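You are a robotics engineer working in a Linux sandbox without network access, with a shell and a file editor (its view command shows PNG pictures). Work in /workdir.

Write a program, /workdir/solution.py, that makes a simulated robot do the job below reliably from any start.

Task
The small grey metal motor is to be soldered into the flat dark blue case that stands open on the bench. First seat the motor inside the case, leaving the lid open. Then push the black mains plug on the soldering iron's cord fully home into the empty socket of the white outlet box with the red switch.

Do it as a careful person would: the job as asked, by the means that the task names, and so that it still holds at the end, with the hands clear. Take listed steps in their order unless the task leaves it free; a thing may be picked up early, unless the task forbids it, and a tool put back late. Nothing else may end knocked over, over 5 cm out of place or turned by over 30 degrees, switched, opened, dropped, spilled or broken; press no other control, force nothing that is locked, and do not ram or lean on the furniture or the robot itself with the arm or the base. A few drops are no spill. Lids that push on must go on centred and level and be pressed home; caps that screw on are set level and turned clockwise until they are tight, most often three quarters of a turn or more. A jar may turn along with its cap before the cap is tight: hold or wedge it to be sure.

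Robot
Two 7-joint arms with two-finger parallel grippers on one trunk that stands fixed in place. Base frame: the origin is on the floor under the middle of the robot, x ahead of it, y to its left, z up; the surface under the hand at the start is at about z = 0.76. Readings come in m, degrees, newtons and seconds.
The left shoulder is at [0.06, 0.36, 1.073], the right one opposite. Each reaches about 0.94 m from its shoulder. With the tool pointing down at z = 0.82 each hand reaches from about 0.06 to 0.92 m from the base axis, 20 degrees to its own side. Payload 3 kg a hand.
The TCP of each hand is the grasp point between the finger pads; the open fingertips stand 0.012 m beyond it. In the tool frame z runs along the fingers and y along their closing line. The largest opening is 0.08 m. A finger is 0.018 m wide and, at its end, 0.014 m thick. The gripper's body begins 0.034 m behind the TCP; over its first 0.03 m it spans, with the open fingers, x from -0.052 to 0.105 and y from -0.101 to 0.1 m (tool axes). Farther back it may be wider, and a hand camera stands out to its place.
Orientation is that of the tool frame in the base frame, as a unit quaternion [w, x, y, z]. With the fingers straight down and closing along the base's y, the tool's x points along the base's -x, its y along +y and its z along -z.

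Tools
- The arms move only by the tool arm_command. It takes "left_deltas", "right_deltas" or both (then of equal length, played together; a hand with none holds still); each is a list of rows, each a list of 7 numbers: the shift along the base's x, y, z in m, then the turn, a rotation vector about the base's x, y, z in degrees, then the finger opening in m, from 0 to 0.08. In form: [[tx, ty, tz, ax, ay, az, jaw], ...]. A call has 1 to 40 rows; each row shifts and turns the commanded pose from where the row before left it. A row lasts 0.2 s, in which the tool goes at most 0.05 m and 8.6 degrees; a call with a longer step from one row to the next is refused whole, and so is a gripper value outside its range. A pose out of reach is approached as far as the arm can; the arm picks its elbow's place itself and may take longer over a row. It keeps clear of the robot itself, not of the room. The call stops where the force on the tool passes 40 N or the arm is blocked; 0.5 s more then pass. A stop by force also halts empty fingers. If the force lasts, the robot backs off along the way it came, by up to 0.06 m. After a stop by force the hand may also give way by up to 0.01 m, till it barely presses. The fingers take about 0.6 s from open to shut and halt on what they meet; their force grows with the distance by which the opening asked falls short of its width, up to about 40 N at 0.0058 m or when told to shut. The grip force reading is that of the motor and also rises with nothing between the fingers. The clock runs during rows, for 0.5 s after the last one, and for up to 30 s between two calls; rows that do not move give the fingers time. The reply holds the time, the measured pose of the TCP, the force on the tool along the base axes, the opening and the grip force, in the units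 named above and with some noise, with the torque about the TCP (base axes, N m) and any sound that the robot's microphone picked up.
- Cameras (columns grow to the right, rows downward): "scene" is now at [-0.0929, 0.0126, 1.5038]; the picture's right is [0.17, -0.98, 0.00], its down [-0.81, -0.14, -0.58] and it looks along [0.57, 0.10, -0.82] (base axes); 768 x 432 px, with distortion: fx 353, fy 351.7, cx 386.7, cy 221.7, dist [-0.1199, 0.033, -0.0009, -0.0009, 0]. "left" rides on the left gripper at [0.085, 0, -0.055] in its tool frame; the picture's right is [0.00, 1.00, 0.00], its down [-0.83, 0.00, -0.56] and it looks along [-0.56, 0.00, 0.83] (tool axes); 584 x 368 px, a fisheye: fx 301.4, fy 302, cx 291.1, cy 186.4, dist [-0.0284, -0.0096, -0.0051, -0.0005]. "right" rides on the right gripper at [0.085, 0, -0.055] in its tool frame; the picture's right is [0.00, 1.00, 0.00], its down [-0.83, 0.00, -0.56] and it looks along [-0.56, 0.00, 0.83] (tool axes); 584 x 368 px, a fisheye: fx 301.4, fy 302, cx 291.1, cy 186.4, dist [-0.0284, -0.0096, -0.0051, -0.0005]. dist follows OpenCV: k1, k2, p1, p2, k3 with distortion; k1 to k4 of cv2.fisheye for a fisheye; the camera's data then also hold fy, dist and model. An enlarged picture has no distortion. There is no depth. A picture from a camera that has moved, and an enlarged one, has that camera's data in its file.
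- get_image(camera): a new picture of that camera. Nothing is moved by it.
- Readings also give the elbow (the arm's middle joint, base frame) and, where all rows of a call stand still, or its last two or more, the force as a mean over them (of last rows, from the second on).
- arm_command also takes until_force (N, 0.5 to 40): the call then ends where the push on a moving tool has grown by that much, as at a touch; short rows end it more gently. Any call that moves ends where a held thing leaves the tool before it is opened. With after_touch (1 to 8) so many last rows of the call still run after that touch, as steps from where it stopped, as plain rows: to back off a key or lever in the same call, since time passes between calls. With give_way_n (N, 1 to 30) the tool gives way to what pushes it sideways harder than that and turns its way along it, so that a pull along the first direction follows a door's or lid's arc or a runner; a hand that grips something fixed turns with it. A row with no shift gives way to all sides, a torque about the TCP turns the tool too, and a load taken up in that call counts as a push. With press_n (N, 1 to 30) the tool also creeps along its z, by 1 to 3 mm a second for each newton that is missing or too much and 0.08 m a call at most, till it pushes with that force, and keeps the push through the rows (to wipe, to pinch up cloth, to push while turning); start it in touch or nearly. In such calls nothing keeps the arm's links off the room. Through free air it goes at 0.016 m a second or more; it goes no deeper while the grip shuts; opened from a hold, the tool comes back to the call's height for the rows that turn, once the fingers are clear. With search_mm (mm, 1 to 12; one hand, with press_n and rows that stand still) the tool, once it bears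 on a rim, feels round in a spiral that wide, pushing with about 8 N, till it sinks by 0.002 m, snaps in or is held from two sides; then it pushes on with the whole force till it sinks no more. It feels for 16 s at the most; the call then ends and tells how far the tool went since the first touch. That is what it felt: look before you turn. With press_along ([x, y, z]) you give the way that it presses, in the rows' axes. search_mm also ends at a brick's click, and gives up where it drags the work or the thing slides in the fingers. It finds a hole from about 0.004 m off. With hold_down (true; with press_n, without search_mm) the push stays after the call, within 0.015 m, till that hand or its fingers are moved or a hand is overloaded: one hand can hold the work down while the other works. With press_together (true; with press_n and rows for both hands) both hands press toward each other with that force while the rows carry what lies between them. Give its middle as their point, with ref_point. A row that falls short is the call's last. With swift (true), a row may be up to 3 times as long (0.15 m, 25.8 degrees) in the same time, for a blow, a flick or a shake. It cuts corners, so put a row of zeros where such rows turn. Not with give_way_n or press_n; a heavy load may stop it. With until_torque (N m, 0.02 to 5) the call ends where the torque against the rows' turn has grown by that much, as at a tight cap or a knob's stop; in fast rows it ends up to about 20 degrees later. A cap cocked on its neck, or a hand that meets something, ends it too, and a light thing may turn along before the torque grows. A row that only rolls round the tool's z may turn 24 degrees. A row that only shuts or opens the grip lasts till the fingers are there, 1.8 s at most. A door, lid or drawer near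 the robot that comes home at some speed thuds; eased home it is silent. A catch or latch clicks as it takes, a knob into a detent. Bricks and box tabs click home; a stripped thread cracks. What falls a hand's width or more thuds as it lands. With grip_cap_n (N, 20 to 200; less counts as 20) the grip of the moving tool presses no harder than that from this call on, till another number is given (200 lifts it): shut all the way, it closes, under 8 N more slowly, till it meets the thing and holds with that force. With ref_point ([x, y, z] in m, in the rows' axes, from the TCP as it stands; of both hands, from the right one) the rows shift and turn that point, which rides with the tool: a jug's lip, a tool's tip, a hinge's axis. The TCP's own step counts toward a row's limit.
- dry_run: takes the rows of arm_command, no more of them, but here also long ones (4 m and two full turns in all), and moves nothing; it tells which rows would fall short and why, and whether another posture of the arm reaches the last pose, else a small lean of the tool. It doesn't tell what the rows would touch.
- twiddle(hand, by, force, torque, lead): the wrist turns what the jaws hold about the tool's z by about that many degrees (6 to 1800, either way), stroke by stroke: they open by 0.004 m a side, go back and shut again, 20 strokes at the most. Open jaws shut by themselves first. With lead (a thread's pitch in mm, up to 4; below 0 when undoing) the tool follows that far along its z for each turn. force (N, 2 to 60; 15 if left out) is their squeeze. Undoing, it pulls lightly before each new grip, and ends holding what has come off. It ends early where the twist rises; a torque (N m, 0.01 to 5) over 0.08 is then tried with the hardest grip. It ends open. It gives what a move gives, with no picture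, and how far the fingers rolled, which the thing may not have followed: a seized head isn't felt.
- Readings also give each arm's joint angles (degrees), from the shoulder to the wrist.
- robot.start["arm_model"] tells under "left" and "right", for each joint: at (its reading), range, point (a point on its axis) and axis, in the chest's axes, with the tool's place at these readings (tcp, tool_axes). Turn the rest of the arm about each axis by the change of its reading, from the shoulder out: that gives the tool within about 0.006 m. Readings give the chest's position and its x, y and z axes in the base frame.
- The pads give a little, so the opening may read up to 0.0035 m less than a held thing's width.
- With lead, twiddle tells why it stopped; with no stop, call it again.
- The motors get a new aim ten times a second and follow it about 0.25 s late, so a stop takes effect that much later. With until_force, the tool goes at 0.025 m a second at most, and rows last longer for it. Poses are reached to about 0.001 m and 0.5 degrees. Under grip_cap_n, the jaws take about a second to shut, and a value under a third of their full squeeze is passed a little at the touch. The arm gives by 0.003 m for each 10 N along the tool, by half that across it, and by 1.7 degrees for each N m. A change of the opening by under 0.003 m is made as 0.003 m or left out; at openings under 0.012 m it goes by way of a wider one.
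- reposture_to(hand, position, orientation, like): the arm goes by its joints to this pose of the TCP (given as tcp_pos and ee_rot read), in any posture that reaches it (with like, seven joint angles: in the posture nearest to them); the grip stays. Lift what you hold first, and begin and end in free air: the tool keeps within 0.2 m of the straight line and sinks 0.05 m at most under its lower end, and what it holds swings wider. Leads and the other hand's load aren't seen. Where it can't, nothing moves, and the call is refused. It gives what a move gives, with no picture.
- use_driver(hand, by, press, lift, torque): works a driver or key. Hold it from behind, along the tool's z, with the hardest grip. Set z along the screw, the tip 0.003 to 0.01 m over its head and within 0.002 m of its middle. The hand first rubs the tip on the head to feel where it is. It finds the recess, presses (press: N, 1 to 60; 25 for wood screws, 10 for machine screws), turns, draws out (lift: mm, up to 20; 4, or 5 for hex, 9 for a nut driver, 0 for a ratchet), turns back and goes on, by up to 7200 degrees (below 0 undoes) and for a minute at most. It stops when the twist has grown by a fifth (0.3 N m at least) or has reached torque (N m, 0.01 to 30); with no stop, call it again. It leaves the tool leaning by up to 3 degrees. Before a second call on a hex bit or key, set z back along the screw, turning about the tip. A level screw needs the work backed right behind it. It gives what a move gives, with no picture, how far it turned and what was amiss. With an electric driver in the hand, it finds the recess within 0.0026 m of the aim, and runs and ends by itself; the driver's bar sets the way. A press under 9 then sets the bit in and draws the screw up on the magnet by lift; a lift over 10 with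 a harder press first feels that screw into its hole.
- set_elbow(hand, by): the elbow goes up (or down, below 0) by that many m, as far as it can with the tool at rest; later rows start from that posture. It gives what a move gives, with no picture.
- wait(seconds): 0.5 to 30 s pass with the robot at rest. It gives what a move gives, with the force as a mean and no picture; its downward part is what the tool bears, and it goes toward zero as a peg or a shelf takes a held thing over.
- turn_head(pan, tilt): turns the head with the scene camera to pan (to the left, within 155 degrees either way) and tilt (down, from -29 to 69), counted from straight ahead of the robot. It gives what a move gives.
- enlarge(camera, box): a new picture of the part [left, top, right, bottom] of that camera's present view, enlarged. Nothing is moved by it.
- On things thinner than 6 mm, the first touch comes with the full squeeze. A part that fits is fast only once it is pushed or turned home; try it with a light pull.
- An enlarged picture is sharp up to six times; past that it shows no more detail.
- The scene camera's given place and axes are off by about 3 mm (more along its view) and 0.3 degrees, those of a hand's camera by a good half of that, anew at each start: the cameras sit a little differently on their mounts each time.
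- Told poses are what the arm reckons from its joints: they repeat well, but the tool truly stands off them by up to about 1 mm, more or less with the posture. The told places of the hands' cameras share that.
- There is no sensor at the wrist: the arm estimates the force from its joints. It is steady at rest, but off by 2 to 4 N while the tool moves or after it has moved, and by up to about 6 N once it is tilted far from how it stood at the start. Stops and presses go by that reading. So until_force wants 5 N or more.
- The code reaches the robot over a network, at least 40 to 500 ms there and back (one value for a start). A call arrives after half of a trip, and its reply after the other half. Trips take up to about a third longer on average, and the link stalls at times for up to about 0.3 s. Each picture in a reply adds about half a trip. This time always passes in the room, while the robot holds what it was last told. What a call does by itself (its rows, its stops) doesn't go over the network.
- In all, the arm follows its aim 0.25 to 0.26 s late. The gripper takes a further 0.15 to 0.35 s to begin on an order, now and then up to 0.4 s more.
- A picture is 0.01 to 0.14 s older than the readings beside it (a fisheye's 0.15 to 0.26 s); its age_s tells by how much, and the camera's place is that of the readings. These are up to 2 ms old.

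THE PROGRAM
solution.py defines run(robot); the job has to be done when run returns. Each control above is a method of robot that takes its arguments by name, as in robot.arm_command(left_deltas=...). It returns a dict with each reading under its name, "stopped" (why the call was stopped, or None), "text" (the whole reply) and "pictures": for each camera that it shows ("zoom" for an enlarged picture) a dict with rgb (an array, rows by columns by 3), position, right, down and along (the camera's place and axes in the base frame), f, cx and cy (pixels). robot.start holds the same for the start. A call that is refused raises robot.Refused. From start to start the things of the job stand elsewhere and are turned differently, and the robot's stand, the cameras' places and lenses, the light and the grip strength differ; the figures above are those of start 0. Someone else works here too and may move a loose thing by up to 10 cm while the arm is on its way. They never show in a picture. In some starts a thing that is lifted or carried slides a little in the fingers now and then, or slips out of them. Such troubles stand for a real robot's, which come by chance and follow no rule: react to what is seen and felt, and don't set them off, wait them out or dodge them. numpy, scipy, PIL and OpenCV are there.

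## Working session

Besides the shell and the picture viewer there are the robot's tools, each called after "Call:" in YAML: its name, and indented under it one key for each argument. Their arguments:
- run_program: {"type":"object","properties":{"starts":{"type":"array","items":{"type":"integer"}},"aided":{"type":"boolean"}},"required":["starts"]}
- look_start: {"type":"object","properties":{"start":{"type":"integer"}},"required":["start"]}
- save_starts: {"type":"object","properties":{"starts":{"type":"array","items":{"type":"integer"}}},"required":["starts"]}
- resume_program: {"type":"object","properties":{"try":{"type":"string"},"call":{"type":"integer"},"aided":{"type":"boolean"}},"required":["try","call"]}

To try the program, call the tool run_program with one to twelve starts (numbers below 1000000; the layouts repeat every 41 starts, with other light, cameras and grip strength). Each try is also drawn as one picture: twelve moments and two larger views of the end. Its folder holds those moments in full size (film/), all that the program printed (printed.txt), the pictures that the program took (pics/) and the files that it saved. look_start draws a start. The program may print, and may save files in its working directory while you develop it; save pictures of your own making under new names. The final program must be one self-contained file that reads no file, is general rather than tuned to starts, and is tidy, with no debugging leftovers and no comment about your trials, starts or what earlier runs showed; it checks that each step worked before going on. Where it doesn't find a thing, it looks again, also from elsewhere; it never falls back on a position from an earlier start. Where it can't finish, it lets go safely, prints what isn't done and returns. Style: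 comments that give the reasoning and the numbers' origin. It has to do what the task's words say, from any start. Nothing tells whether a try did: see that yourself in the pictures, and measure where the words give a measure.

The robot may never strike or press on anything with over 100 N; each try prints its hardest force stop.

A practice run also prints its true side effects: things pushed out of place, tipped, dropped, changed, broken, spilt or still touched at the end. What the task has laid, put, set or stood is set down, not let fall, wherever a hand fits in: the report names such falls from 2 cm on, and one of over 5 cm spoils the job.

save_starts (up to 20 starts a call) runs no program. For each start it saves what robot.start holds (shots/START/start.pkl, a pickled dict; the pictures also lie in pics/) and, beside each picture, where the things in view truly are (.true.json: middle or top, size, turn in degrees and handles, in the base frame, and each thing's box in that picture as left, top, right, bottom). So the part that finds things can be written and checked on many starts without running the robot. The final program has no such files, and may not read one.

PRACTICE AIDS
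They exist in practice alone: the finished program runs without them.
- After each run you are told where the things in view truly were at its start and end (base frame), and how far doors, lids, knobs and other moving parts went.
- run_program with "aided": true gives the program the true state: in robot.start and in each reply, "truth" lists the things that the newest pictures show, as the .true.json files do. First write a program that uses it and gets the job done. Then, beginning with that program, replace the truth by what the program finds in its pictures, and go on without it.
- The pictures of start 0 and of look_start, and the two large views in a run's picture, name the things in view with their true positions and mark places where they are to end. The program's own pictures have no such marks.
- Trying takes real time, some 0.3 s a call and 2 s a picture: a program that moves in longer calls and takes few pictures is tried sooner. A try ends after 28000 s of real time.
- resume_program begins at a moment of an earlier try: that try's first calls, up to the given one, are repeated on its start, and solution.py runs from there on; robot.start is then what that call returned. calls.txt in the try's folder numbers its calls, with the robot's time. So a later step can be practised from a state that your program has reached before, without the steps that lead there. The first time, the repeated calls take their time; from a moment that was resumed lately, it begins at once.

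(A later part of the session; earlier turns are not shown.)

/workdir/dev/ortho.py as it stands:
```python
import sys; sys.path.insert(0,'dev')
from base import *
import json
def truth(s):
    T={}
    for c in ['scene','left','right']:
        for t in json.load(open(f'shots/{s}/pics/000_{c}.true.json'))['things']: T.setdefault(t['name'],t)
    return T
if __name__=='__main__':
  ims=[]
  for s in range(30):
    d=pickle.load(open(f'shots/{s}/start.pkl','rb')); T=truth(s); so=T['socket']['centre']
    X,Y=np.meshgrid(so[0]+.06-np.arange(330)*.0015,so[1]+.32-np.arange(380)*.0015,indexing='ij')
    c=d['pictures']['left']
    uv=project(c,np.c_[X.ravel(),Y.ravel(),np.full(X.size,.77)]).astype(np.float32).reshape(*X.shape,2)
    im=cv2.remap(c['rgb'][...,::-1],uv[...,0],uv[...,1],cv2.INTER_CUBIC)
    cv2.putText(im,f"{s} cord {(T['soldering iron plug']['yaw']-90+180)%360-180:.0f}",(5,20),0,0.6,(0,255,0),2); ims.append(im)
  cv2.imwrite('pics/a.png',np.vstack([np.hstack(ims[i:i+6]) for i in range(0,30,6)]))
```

```bash
cd /workdir; cat dev/study.py; cat solution.py | sed -n '/PLAN/,$p' | head -120; cat tab.py; python3 tab.py; ls runs | tail -30
```

```text
import sys; sys.path.insert(0,'dev')
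from geo import *
from ortho import truth
import pickle,time
def world(T):
    so=np.array(T['socket']['centre']); c=T['flat bit case']; o=so-[.885,.04,.79]; I=np.eye(3)
    P=[case_points(*c['centre'][:2],c['yaw'])]
    for ce,sz in[((.885,.0135,.78),(.09,.146,.04)),((.75,-.295,.82),(.05,.05,.12)),((.59,-.29,.777),(.076,.076,.035)),((.67,-.18,.77),(.1,.1,.02)),((.84,-.145,.784),(.03,.07,.05)),((.6,.365,.78),(.1,.04,.04)),((.7,.31,.775),(.15,.05,.03))]:
        P.append(box_points(o+ce,I,sz,.012))
    return np.concatenate(P)
def arm_clear(arm,q,pts):
    C,r=arm.spheres(q); hi=pts[pts[:,2]>.79]
    return np.array([(np.linalg.norm(c[:,None]-hi,axis=2)-r[:,None]).min() for c in C])
if __name__=='__main__':
  for s in range(30):
    d=pickle.load(open(f'shots/{s}/start.pkl','rb')); T=truth(s); pts=world(T); so=np.array(T['socket']['centre'])
    pl=np.array(T['soldering iron plug']['centre'])+[0,0,.0095]; cord=T['soldering iron plug']['yaw']-90
    res={}; ins={}
    for h in['left','right']:
        arm=Arm(d['arm_model'][h],np.array(d['chest position'])); sg=1 if h=='left' else -1
        C=[(ph,a) for ph in range(20,56,5) for a in(.006,.012)]
        R=np.array([hand_axes(0,ph) for ph,a in C]); p=np.array([[so[0]-a,so[1],.8155] for ph,a in C])-.004*R[:,:,2]
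        q,e=arm.ik(np.tile([22.,70,0,60,0,15,-158],(len(C),1)),p,R,30)
        cl=np.minimum(arm_clear(arm,q,pts),[hand_clear(p[i],R[i],.05,pts[:-0 or None][pts[:,2]>.802]) for i in range(len(C))])
        ok=[i for i in range(len(C)) if e[i]<.0005 and q[i,3]>35]
        ins[h]=[(C[i][0],C[i][1],round(cl[i]*1000)) for i in ok][:3]
        K=[(i,side,hd) for i in ok if cl[i]>.005 for side in(1,-1) for hd in (cord+(180 if side==1 else 0)+360*np.arange(-2,3)) if abs(hd)<290]
        if not K: continue
        I=[k[0] for k in K]; qq=q[I]; worst=np.zeros(len(K))
        Rg=np.array([hand_axes(hd,C[i][0]) for i,_,hd in K]); pg=np.array([pl+turn('z',hd)@[-C[i][1],0,.002] for i,_,hd in K])-.004*Rg[:,:,2]
        for f in np.linspace(0,1,13)[1:]:
            qq,e=arm.ik(qq,p[I]+f*(pg-p[I])+[-.05*np.sin(np.pi*f),0,.15*min(1,4*f)],np.array([hand_axes(hd*f,C[i][0]) for i,_,hd in K])); worst=np.maximum(worst,e)
        qq,e=arm.ik(qq,pg,Rg,10); worst=np.maximum(worst,e); ac=arm_clear(arm,qq,pts)
        for k,(i,side,hd) in enumerate(K):
            if worst[k]>.002: continue
            c=min(ac[k],cl[i],max(min(hand_clear(pg[k]+t*dd,Rg[k],.05,pts) for t in(0,.02,.04,.06,.09)) for dd in(-Rg[k][:,2],np.array([0,0,1.]))))
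            if c>res.get(side,(-1,))[0]+.001: res[side]=(round(c,3),h[0],C[i],int(hd))
    print(s,so[:2],'cord',(cord+180)%360-180,'back:',res.get(1),'fwd:',res.get(-1),'ins',[ (h[0],v[0]) for h,v in ins.items() if v])
PLAN={(.752,.159):('left',30,104),(.688,-.067):('right',30,-91),(.577,.163):('left',30,-29),(.619,.047):('right',28,-74),(.66,-.068):('left',30,1),(.696,.156):('left',30,190),(.692,.072):('left',30,-14)}
def run(robot):
    x=X(robot)
    t=x.T['soldering iron plug']; pl=np.array(t['centre'])+[0,0,.0095]; so=np.array(x.T['socket']['centre'])
    h,th,head=PLAN[tuple(t['centre'][:2])]; sg=1 if h=='left' else -1; o='right' if sg>0 else 'left'
    yaw=head-180*sg; a=.008
    x.move(o,[.4,-.5*sg,1.07]); robot.turn_head(pan=-5*sg,tilt=45)
    e=np.array([np.cos(np.radians(head)),np.sin(np.radians(head)),0]); R=down(yaw,th)
    g=pl-e*a+[0,0,.002]-R[:,2]*.004
    p0,_=x.pose(h); up=np.array([0,0,1.])
    path(x,h,[(p0,0,0),(g+up*.2,yaw,0),(g+up*.15,yaw,th),(g+up*.05,yaw,th)],jaw=.05)
    path(x,h,[(g+up*.05,yaw,th),(g,yaw,th)],step=.015)
    path(x,h,[(g,yaw,th),(g,yaw,th)],jaw=0)
    y2=-180*sg; R2=down(y2,th); tgt=np.array([so[0]-a,so[1],.8155])-R2[:,2]*.004
    hi=tgt+[-.06,0,.17]
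    path(x,h,[(g,yaw,th),(g+up*.2,yaw,th),(hi,y2,th)],step=.025)
    zoom(x,'scene',hi+[-.05,.05,-.1],90,'c0',.56)
    path(x,h,[(hi,y2,th),(tgt+[-.01,0,.07],y2,th),(tgt+[0,0,.024],y2,th)],step=.015)
    zoom(x,h,tgt,140,'c1')
    D=h+'_deltas'
    rep=x.note(robot.arm_command(**{D:[[0,0,-.002,0,0,0,0]]*15},until_force=12))
    rep=x.note(robot.arm_command(**{D:[[0]*7]*20},press_n=30,press_along=[0,0,-1])); say(rep,h)
    rep=x.note(robot.arm_command(**{D:[[0]*7]*3})); say(rep,h)
    zoom(x,h,tgt,140,'c2')
    rep=x.note(robot.arm_command(**{D:[[0,0,0,0,0,0,.05]]}))
    p,_=x.pose(h)
    path(x,h,[(p,y2,th),(p+[-.03,0,.1],y2,th),([.45,.45*sg,1.1],y2/2,0)],jaw=.05)
    zoom(x,'scene',tgt+[-.1,.05,0],80,'c3',.56)
import json,pickle,sys
for s in range(30):
    T={}
    for c in ['scene','left','right']:
        for t in json.load(open(f'shots/{s}/pics/000_{c}.true.json'))['things']:
            T.setdefault(t['name'],t).setdefault('in','')
            T[t['name']]['in']+=c[0]
    d=pickle.load(open(f'shots/{s}/start.pkl','rb'))
    o=f'{s:2d} '
    for n in ['small motor','flat bit case','soldering iron plug','socket']:
        t=T.get(n)
        o+= f"| {t['centre']} {t['yaw']} {t['tilt']} " if t else '| none '
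    print(o,T.get('bit case lid',{}).get('now'),d['head pan, tilt'])
    names=set(T) if s==0 else names|set(T)
print(names)
 0 | [0.346, -0.038, 0.77] 52.0 0 | [0.641, 0.039, 0.768] -93.0 0 | [0.57, 0.124, 0.781] 40.0 0 | [0.885, 0.04, 0.79] -90.0 0  95.0 [10.0, 54.9]
 1 | [0.337, 0.071, 0.77] 11.0 0 | [0.607, 0.088, 0.768] -162.0 0 | [0.696, 0.156, 0.781] -80.0 1 | [0.885, 0.04, 0.79] -90.0 0  95.0 [23.3, 45.0]
 2 | [0.378, 0.122, 0.77] -92.0 0 | [0.601, -0.035, 0.768] -5.0 0 | [0.752, 0.159, 0.781] 14.0 0 | [0.885, 0.04, 0.79] -90.0 0  95.0 [-8.6, 48.3]
 3 | [0.41, -0.085, 0.77] 134.0 0 | [0.543, 0.12, 0.768] -107.0 0 | [0.68, 0.006, 0.781] -123.0 1 | [0.885, 0.04, 0.79] -90.0 0  95.0 [9.1, 44.1]
 4 | [0.727, 0.226, 0.77] 87.0 0 | [0.669, -0.038, 0.768] -46.0 0 | [0.714, 0.081, 0.781] -106.0 2 | [0.885, 0.04, 0.79] -90.0 0  95.0 [7.6, 44.0]
 5 | [0.563, 0.2, 0.771] -81.0 48 | [0.598, 0.115, 0.768] 99.0 0 | [0.705, -0.01, 0.781] 1.0 0 | [0.885, 0.04, 0.79] -90.0 0  None [-15.0, 45.7]
 6 | [0.418, 0.036, 0.77] -72.0 0 | [0.67, -0.024, 0.768] 55.0 0 | [0.748, -0.127, 0.781] -121.0 0 | [0.885, -0.01, 0.79] -90.0 0  95.0 [-11.2, 44.3]
 7 | [0.604, 0.238, 0.77] 55.0 0 | [0.545, 0.111, 0.768] 116.0 0 | [0.549, -0.003, 0.781] 171.0 1 | [0.885, 0.04, 0.79] -90.0 0  95.0 [15.1, 53.2]
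 8 | [0.676, 0.219, 0.77] 176.0 0 | [0.571, 0.004, 0.768] 169.0 0 | [0.659, 0.088, 0.781] 145.0 0 | [0.885, 0.09, 0.79] -90.0 0  95.0 [16.4, 46.8]
 9 | [0.292, 0.055, 0.77] -71.0 0 | [0.71, 0.073, 0.768] 12.0 0 | [0.66, -0.068, 0.781] -89.0 0 | [0.885, 0.04, 0.79] -90.0 0  95.0 [25.5, 46.1]
10 | [0.591, 0.185, 0.77] -171.0 0 | [0.653, 0.002, 0.768] -83.0 0 | [0.608, 0.13, 0.781] 4.0 0 | [0.885, 0.04, 0.79] -90.0 0  95.0 [-16.3, 50.8]
11 | [0.377, -0.005, 0.77] 73.0 0 | [0.638, 0.152, 0.768] -91.0 0 | [0.682, 0.062, 0.781] 155.0 1 | [0.885, 0.04, 0.79] -90.0 0  95.0 [14.9, 40.8]
12 | [0.469, 0.207, 0.77] -134.0 0 | [0.612, -0.053, 0.768] 67.0 0 | [0.742, -0.038, 0.781] -68.0 0 | [0.885, 0.04, 0.79] -90.0 0  95.0 [13.8, 41.4]
13 | [0.361, 0.098, 0.77] 40.0 0 | [0.575, 0.021, 0.768] 64.0 0 | [0.692, 0.072, 0.781] 76.0 1 | [0.885, 0.04, 0.79] -90.0 0  95.0 [23.9, 45.0]
14 | [0.374, 0.117, 0.77] -155.0 0 | [0.675, -0.202, 0.768] -128.0 0 | [0.688, -0.067, 0.781] 179.0 3 | [0.885, -0.16, 0.79] -90.0 0  None [10.4, 42.9]
15 | [0.348, 0.189, 0.77] -104.0 0 | [0.645, -0.104, 0.768] -119.0 0 | [0.718, 0.007, 0.781] 126.0 12 | [0.885, -0.06, 0.79] -90.0 0  None [17.5, 43.6]
16 | [0.475, 0.012, 0.77] 158.0 0 | [0.628, 0.019, 0.768] -53.0 0 | [0.552, 0.2, 0.781] 5.0 1 | [0.885, 0.09, 0.79] -90.0 0  95.0 [-5.3, 49.4]
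17 | [0.415, 0.155, 0.77] -146.0 0 | [0.742, -0.155, 0.768] 167.0 0 | [0.616, -0.067, 0.781] 108.0 1 | [0.935, -0.11, 0.79] -90.0 0  None [17.0, 45.0]
18 | [0.309, -0.006, 0.77] -107.0 0 | [0.665, 0.032, 0.768] -177.0 0 | [0.636, 0.186, 0.781] 78.0 1 | [0.885, 0.04, 0.79] -90.0 0  95.0 [9.1, 51.7]
19 | [0.446, -0.125, 0.77] -29.0 0 | [0.551, -0.096, 0.768] -116.0 0 | [0.692, -0.075, 0.781] 44.0 1 | [0.885, -0.01, 0.79] -90.0 0  95.0 [-8.4, 41.2]
20 | [0.292, 0.102, 0.77] -143.0 0 | [0.554, 0.136, 0.768] 84.0 0 | [0.73, 0.04, 0.781] 59.0 1 | [0.885, 0.04, 0.79] -90.0 0  95.0 [15.8, 54.3]
21 | [0.698, 0.089, 0.771] 115.0 38 | [0.694, -0.017, 0.768] -146.0 0 | [0.654, 0.091, 0.781] -17.0 1 | [0.885, 0.04, 0.79] -90.0 0  95.0 [18.0, 45.2]
22 | [0.352, 0.213, 0.77] 78.0 0 | [0.687, -0.114, 0.768] -124.0 0 | [0.58, -0.076, 0.781] 68.0 0 | [0.885, -0.06, 0.79] -90.0 0  None [-11.5, 39.9]
23 | [0.658, 0.058, 0.77] -28.0 0 | [0.799, 0.051, 0.768] 66.0 0 | [0.672, 0.144, 0.781] -66.0 1 | [0.935, 0.09, 0.79] -90.0 0  95.0 [1.9, 41.8]
24 | [0.326, 0.134, 0.77] 131.0 0 | [0.662, 0.207, 0.768] -31.0 0 | [0.682, 0.103, 0.781] 94.0 1 | [0.935, 0.09, 0.79] -90.0 0  95.0 [1.7, 50.5]
25 | [0.305, 0.156, 0.77] 113.0 0 | [0.587, 0.177, 0.768] -118.0 0 | [0.666, -0.043, 0.781] 45.0 12 | [0.885, 0.04, 0.79] -90.0 0  95.0 [14.3, 44.6]
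26 | [0.314, -0.013, 0.77] -84.0 0 | [0.6, -0.029, 0.768] 16.0 0 | [0.577, 0.163, 0.781] -119.0 1 | [0.885, 0.04, 0.79] -90.0 0  95.0 [-2.0, 54.3]
27 | [0.402, 0.047, 0.77] -174.0 0 | [0.61, 0.112, 0.768] -133.0 0 | [0.662, -0.005, 0.781] 121.0 0 | [0.885, 0.04, 0.79] -90.0 0  95.0 [-7.4, 40.1]
28 | [0.363, 0.173, 0.77] 79.0 0 | [0.542, -0.175, 0.768] -159.0 0 | [0.619, 0.047, 0.781] -164.0 3 | [0.885, -0.06, 0.79] -90.0 0  95.0 [-12.6, 43.0]
29 | [0.319, 0.249, 0.77] -69.0 0 | [0.617, -0.06, 0.768] 79.0 0 | [0.742, -0.042, 0.781] 112.0 4 | [0.885, 0.04, 0.79] -90.0 0  95.0 [6.5, 48.7]
{'red meter plug', 'black meter lead', 'white solvent dish', 'old toothbrush', 'tweezer leaf', 'soldering iron cord', 'spliced stiff wire', 'large screwdriver', 'wire nippers', 'black meter plug', 'blue bottle cap', 'nipper handle', 'black test probe', 'soldering iron plug', 'bit case lid', 'small motor', 'flat bit case', 'test lamp', 'alcohol bottle', 'bench outlet switch', 'red test probe', 'steel parts dish', 'small screwdriver', 'socket'}
002_start1
004_start0
005_start0
006_start4
007_start20
008_start20
008_start26
008_start3
008_start9
009_start20
010_start1
010_start14
010_start2
010_start26
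010_start28
010_start9
```

```bash
cd /workdir; ls runs/*/ | head -150; cat dev/ortho.py dev/sheet.py; cat shots/0/pics/000_scene.true.json | head -c 2500
```

```text
runs/002_start1/:
pics

runs/004_start0/:
calls.txt
case.pkl
case.png
case_full.pkl
case_full.png
film
film.png
motor.pkl
motor.png
motor_full.pkl
motor_full.png
pics
plug.pkl
plug.png
plug2.pkl
plug2.png
plug2_full.pkl
plug2_full.png
plug_full.pkl
plug_full.png
printed.txt
s_case.pkl
s_case.png
s_case_full.pkl
s_case_full.png
s_motor.pkl
s_motor.png
s_motor_full.pkl
s_motor_full.png
s_sock.pkl
s_sock.png
s_sock_full.pkl
s_sock_full.png
sock.pkl
sock.png
sock_full.pkl
sock_full.png
solution.py

runs/005_start0/:
calls.txt
film
film.png
h0.pkl
h0.png
h1.pkl
h1.png
h2.pkl
h2.png
h3.pkl
h3.png
h4.pkl
h4.png
h5.pkl
h5.png
pics
printed.txt
solution.py

runs/006_start4/:
a0.pkl
a0.png
calls.txt
film
film.png
pics
printed.txt
solution.py

runs/007_start20/:
a0.pkl
a0.png
a1.pkl
a1.png
a2.pkl
a2.png
a3.pkl
a3.png
a4.pkl
a4.png
a5.pkl
a5.png
a6.pkl
a6.png
a7.pkl
a7.png
a8.pkl
a8.png
calls.txt
film
film.png
pics
printed.txt
solution.py

runs/008_start20/:
a0.pkl
a0.png
a1.pkl
a1.png
a2.pkl
a2.png
a3.pkl
a3.png
a4.pkl
a4.png
a5.pkl
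a5.png
calls.txt
film
film.png
pics
printed.txt
solution.py

runs/008_start26/:
a0.pkl
a0.png
a1.pkl
a1.png
a2.pkl
a2.png
a3.pkl
a3.png
a4.pkl
a4.png
a5.pkl
a5.png
calls.txt
film
film.png
pics
printed.txt
solution.py

runs/008_start3/:
a0.pkl
a0.png
a1.pkl
a1.png
a2.pkl
a2.png
a3.pkl
a3.png
a4.pkl
a4.png
import sys; sys.path.insert(0,'dev')
from base import *
import json
def truth(s):
    T={}
    for c in ['scene','left','right']:
        for t in json.load(open(f'shots/{s}/pics/000_{c}.true.json'))['things']: T.setdefault(t['name'],t)
    return T
if __name__=='__main__':
  ims=[]
  for s in range(30):
    d=pickle.load(open(f'shots/{s}/start.pkl','rb')); T=truth(s); so=T['socket']['centre']
    X,Y=np.meshgrid(so[0]+.06-np.arange(330)*.0015,so[1]+.32-np.arange(380)*.0015,indexing='ij')
    c=d['pictures']['left']
    uv=project(c,np.c_[X.ravel(),Y.ravel(),np.full(X.size,.77)]).astype(np.float32).reshape(*X.shape,2)
    im=cv2.remap(c['rgb'][...,::-1],uv[...,0],uv[...,1],cv2.INTER_CUBIC)
    cv2.putText(im,f"{s} cord {(T['soldering iron plug']['yaw']-90+180)%360-180:.0f}",(5,20),0,0.6,(0,255,0),2); ims.append(im)
  cv2.imwrite('pics/a.png',np.vstack([np.hstack(ims[i:i+6]) for i in range(0,30,6)]))
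import sys,cv2,numpy as np,glob
out=sys.argv[1]; cols=int(sys.argv[2]); S=int(sys.argv[3]); fs=sys.argv[4:]
ims=[]
for f in fs:
    im=cv2.imread(f); k=S/max(im.shape[:2]); im=cv2.resize(im,None,fx=k,fy=k,interpolation=cv2.INTER_AREA)
    ims.append(im)
H=max(i.shape[0] for i in ims)
o=[]
for f,im in zip(fs,ims):
    c=np.zeros((H,S,3),np.uint8); c[:im.shape[0],:im.shape[1]]=im[:,:S]
    cv2.putText(c,'/'.join(f.split('/')[1:])[-30:-4],(4,16),0,.5,(0,255,0),1); o.append(c)
while len(o)%cols: o.append(np.zeros_like(o[0]))
cv2.imwrite(out,np.vstack([np.hstack(o[i:i+cols]) for i in range(0,len(o),cols)]))
{"time_s": 0.0, "things": [{"name": "small motor", "centre": [0.346, -0.038, 0.77], "size": [0.034, 0.021, 0.021], "yaw": 52.0, "tilt": 0, "foot_top_z": [0.76, 0.781], "box": [433, 247, 447, 261]}, {"name": "flat bit case", "centre": [0.641, 0.039, 0.768], "size": [0.078, 0.118, 0.017], "yaw": -93.0, "tilt": 0, "foot_top_z": [0.76, 0.777], "box": [405, 146, 439, 181]}, {"name": "soldering iron plug", "centre": [0.57, 0.124, 0.781], "size": [0.034, 0.034, 0.043], "yaw": 40.0, "tilt": 0, "foot_top_z": [0.76, 0.803], "box": [381, 164, 400, 181]}, {"name": "socket", "centre": [0.885, 0.04, 0.79], "size": [0.084, 0.084, 0.022], "yaw": -90.0, "tilt": 0, "foot_top_z": [0.779, 0.801], "box": [417, 95, 445, 115]}, {"name": "blue bottle cap", "centre": [0.75, -0.295, 0.871], "size": [0.03, 0.03, 0.015], "yaw": -90.0, "tilt": 0, "foot_top_z": [0.864, 0.879], "box": [540, 121, 552, 132]}, {"name": "steel parts dish", "centre": [0.67, -0.18, 0.77], "size": [0.1, 0.098, 0.019], "yaw": -90.0, "tilt": 0, "foot_top_z": [0.76, 0.779], "box": [481, 152, 515, 178]}, {"name": "white solvent dish", "centre": [0.59, -0.29, 0.777], "size": [0.076, 0.074, 0.035], "yaw": -90.0, "tilt": 0, "foot_top_z":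 [0.76, 0.795], "box": [525, 176, 553, 203]}, {"name": "large screwdriver", "centre": [0.71, 0.335, 0.771], "size": [0.295, 0.037, 0.037], "yaw": -15.0, "tilt": 15, "foot_top_z": [0.74, 0.802], "box": [301, 110, 353, 167]}, {"name": "soldering iron cord", "centre": [0.589, 0.292, 0.765], "corners": [[0.735, 0.154, 0.768], [0.576, 0.594, 0.769], [0.512, 0.549, 0.762], [0.605, 0.088, 0.785]], "top_z": 0.793, "box": [234, 136, 404, 188]}, {"name": "bit case lid", "centre": [0.643, 0.083, 0.816], "handles": [[0.643, 0.086, 0.855]], "moves": "turns", "axis": [-1.0, 0.05, 0.0], "pivot": [0.643, 0.078, 0.777], "now": 95.0, "shut_open": [0.0, 95.0], "box": [403, 124, 412, 173]}, {"name": "nipper handle", "centre": [0.715, 0.34, 0.778], "moves": "turns", "axis": [-0.03, 0.22, 0.97], "pivot": [0.757, 0.383, 0.769], "now": 29.8, "shut_open": [0.0, 30.0], "box": [317, 121, 336, 143]}, {"name": "small screwdriver", "centre": [0.733, 0.292, 0.767], "size": [0.174, 0.014, 0.014], "yaw": -18.0, "tilt": 15, "foot_top_z": [0.758, 0.775], "box": [330, 117, 360, 150]}, {"name": "alcohol bottle", "centre": [0.75, -0.295, 0.818], "size": [0.05, 0.05, 0.116], "yaw": -90.0, "tilt": 0, "foot_top_z": [0.76, 0.876], "box": [525, 128, 551, 161]}, {"name": "wire nippers", "centre": [0.708, 0.387, 0.767], "size": 
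```

View /workdir/shots/0/pics/000_scene.png

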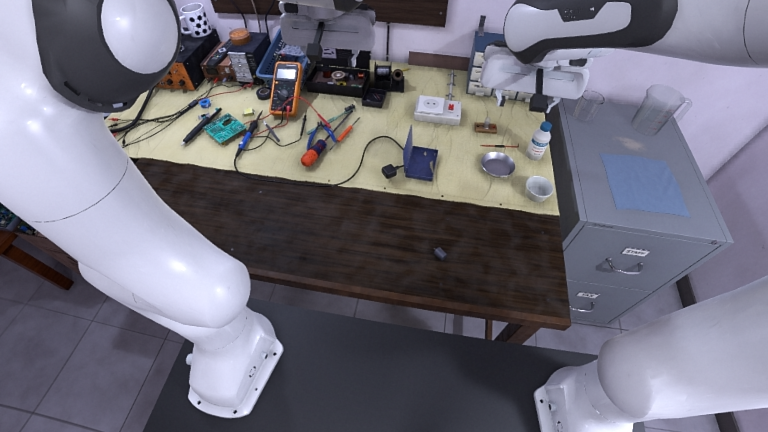

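```bash
cd /workdir; python3 dev/sheet.py pics/a.png 4 480 runs/004_start0/{case,case_full,motor,motor_full,plug,plug_full,plug2,sock,s_case,s_motor,s_sock,sock_full}.png; python3 dev/sheet.py pics/b.png 4 480 runs/010_start{2,26,9}/c{0,1,2,3}.png
```

```text
(no output)
```

View /workdir/pics/a.png

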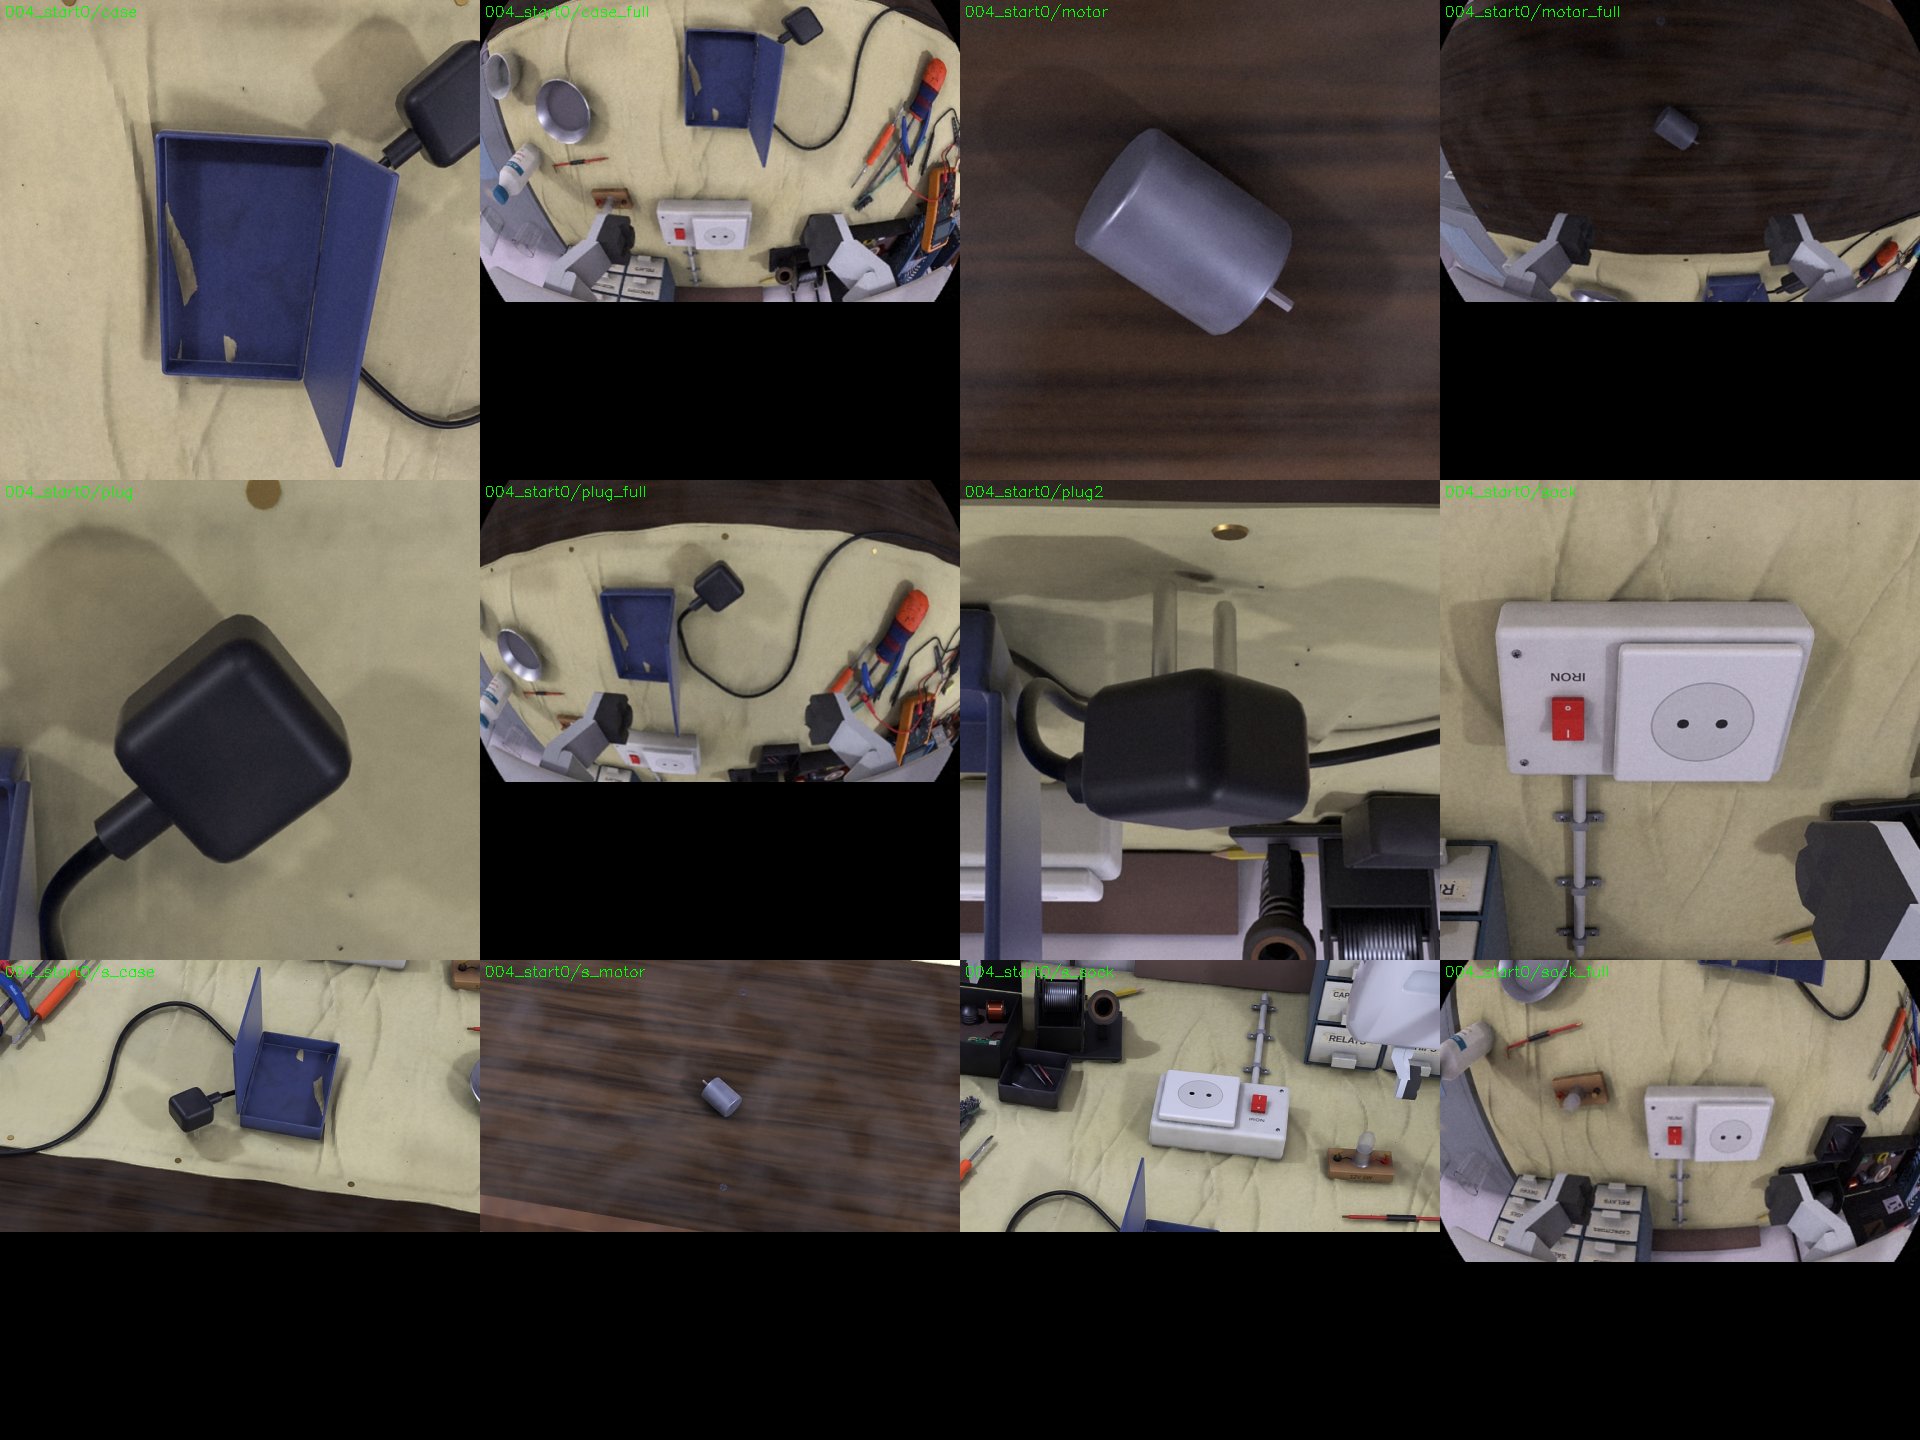

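View /workdir/pics/b.png

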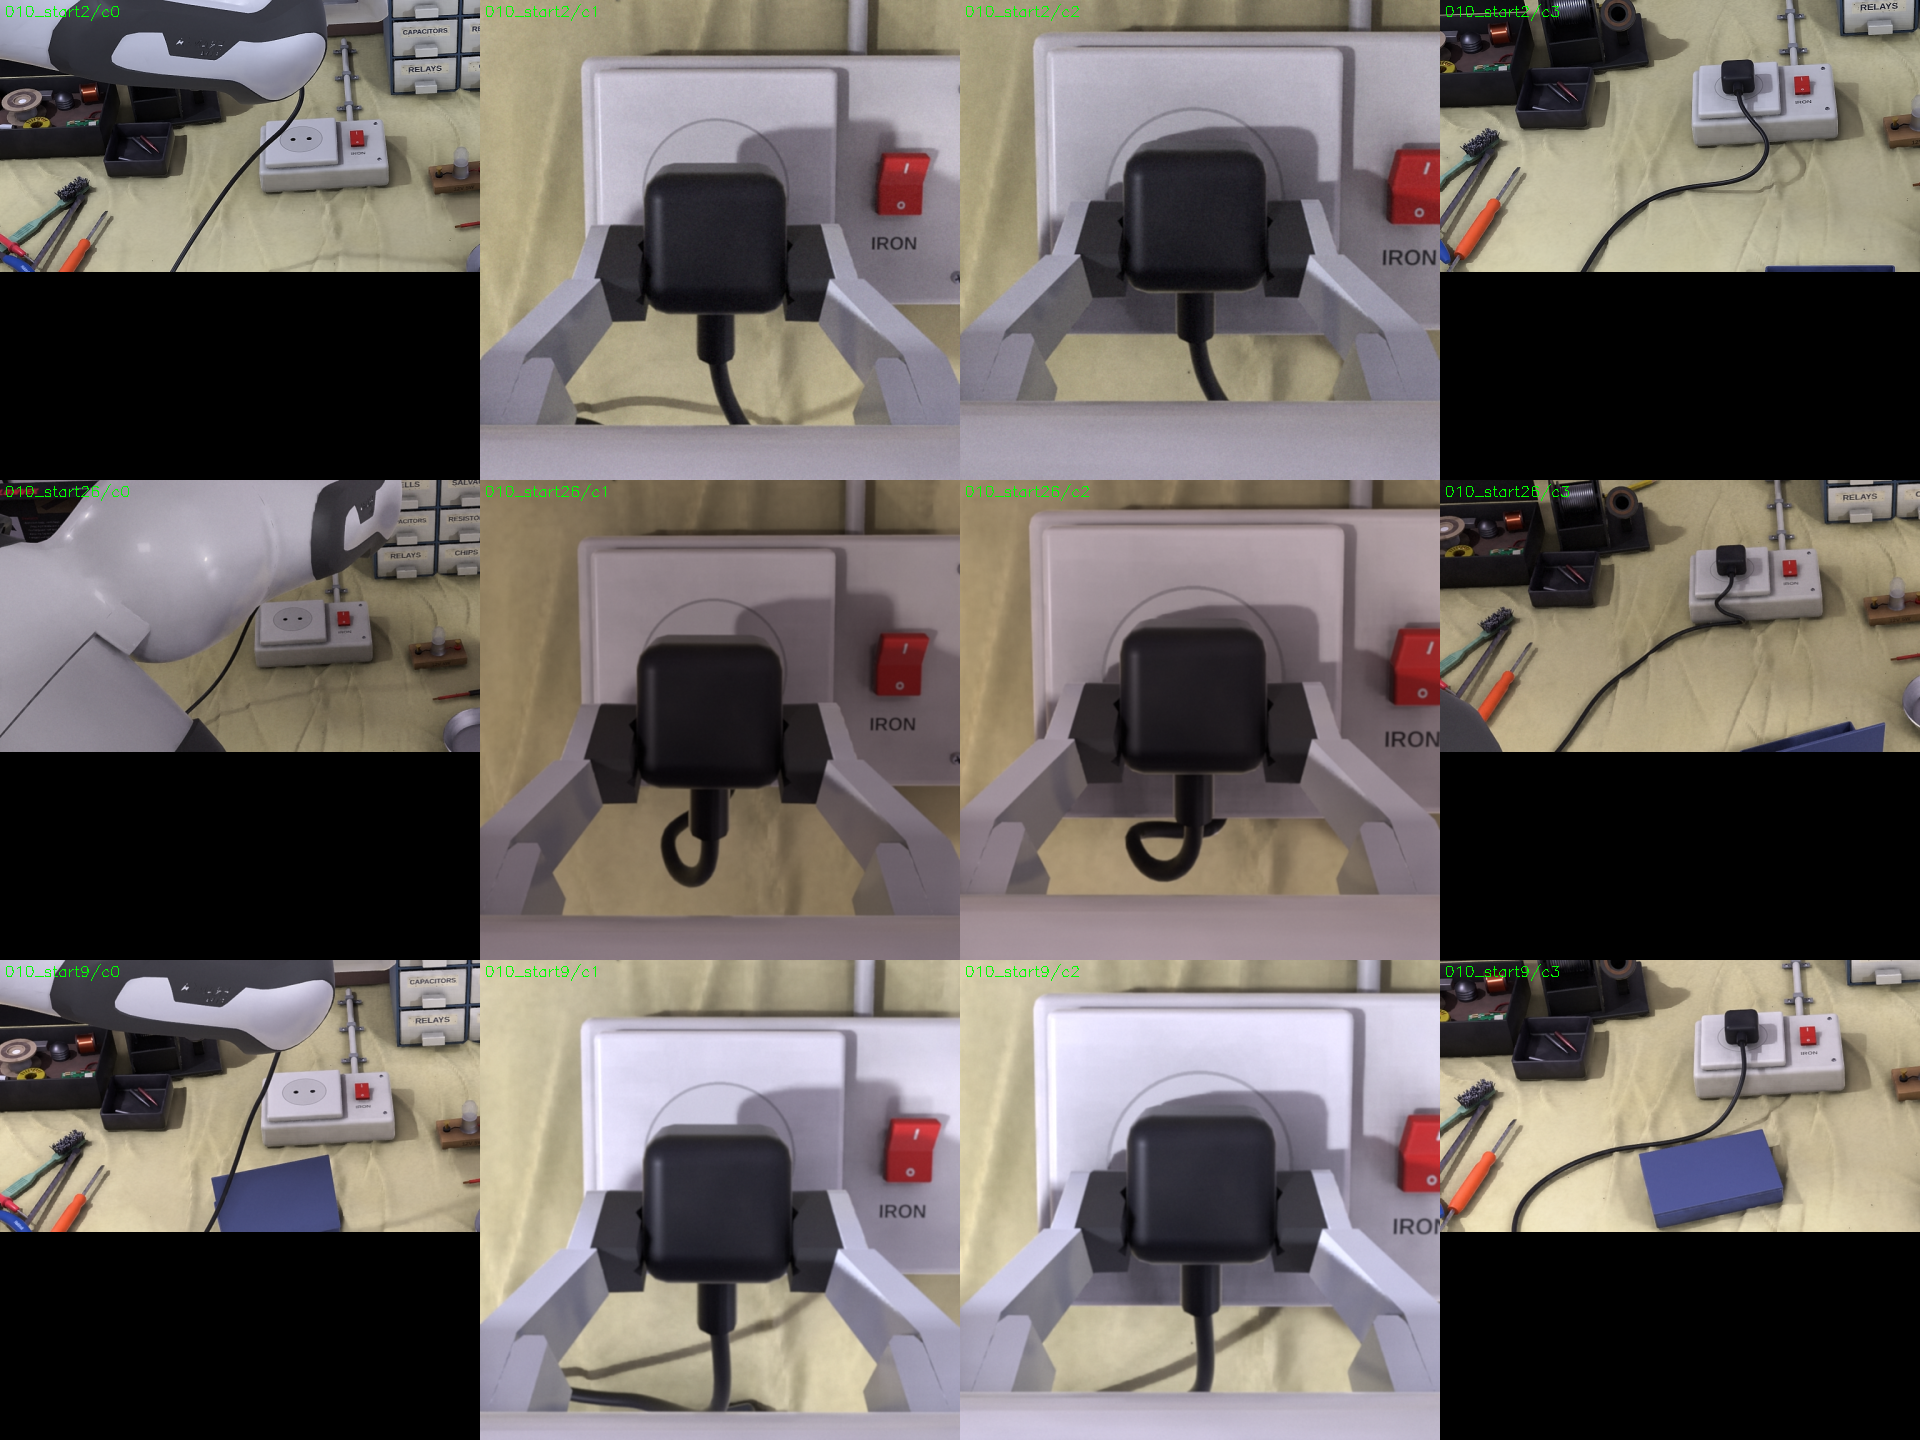

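```bash
cd /workdir; python3 dev/ortho.py
```

```text
(no output)
```

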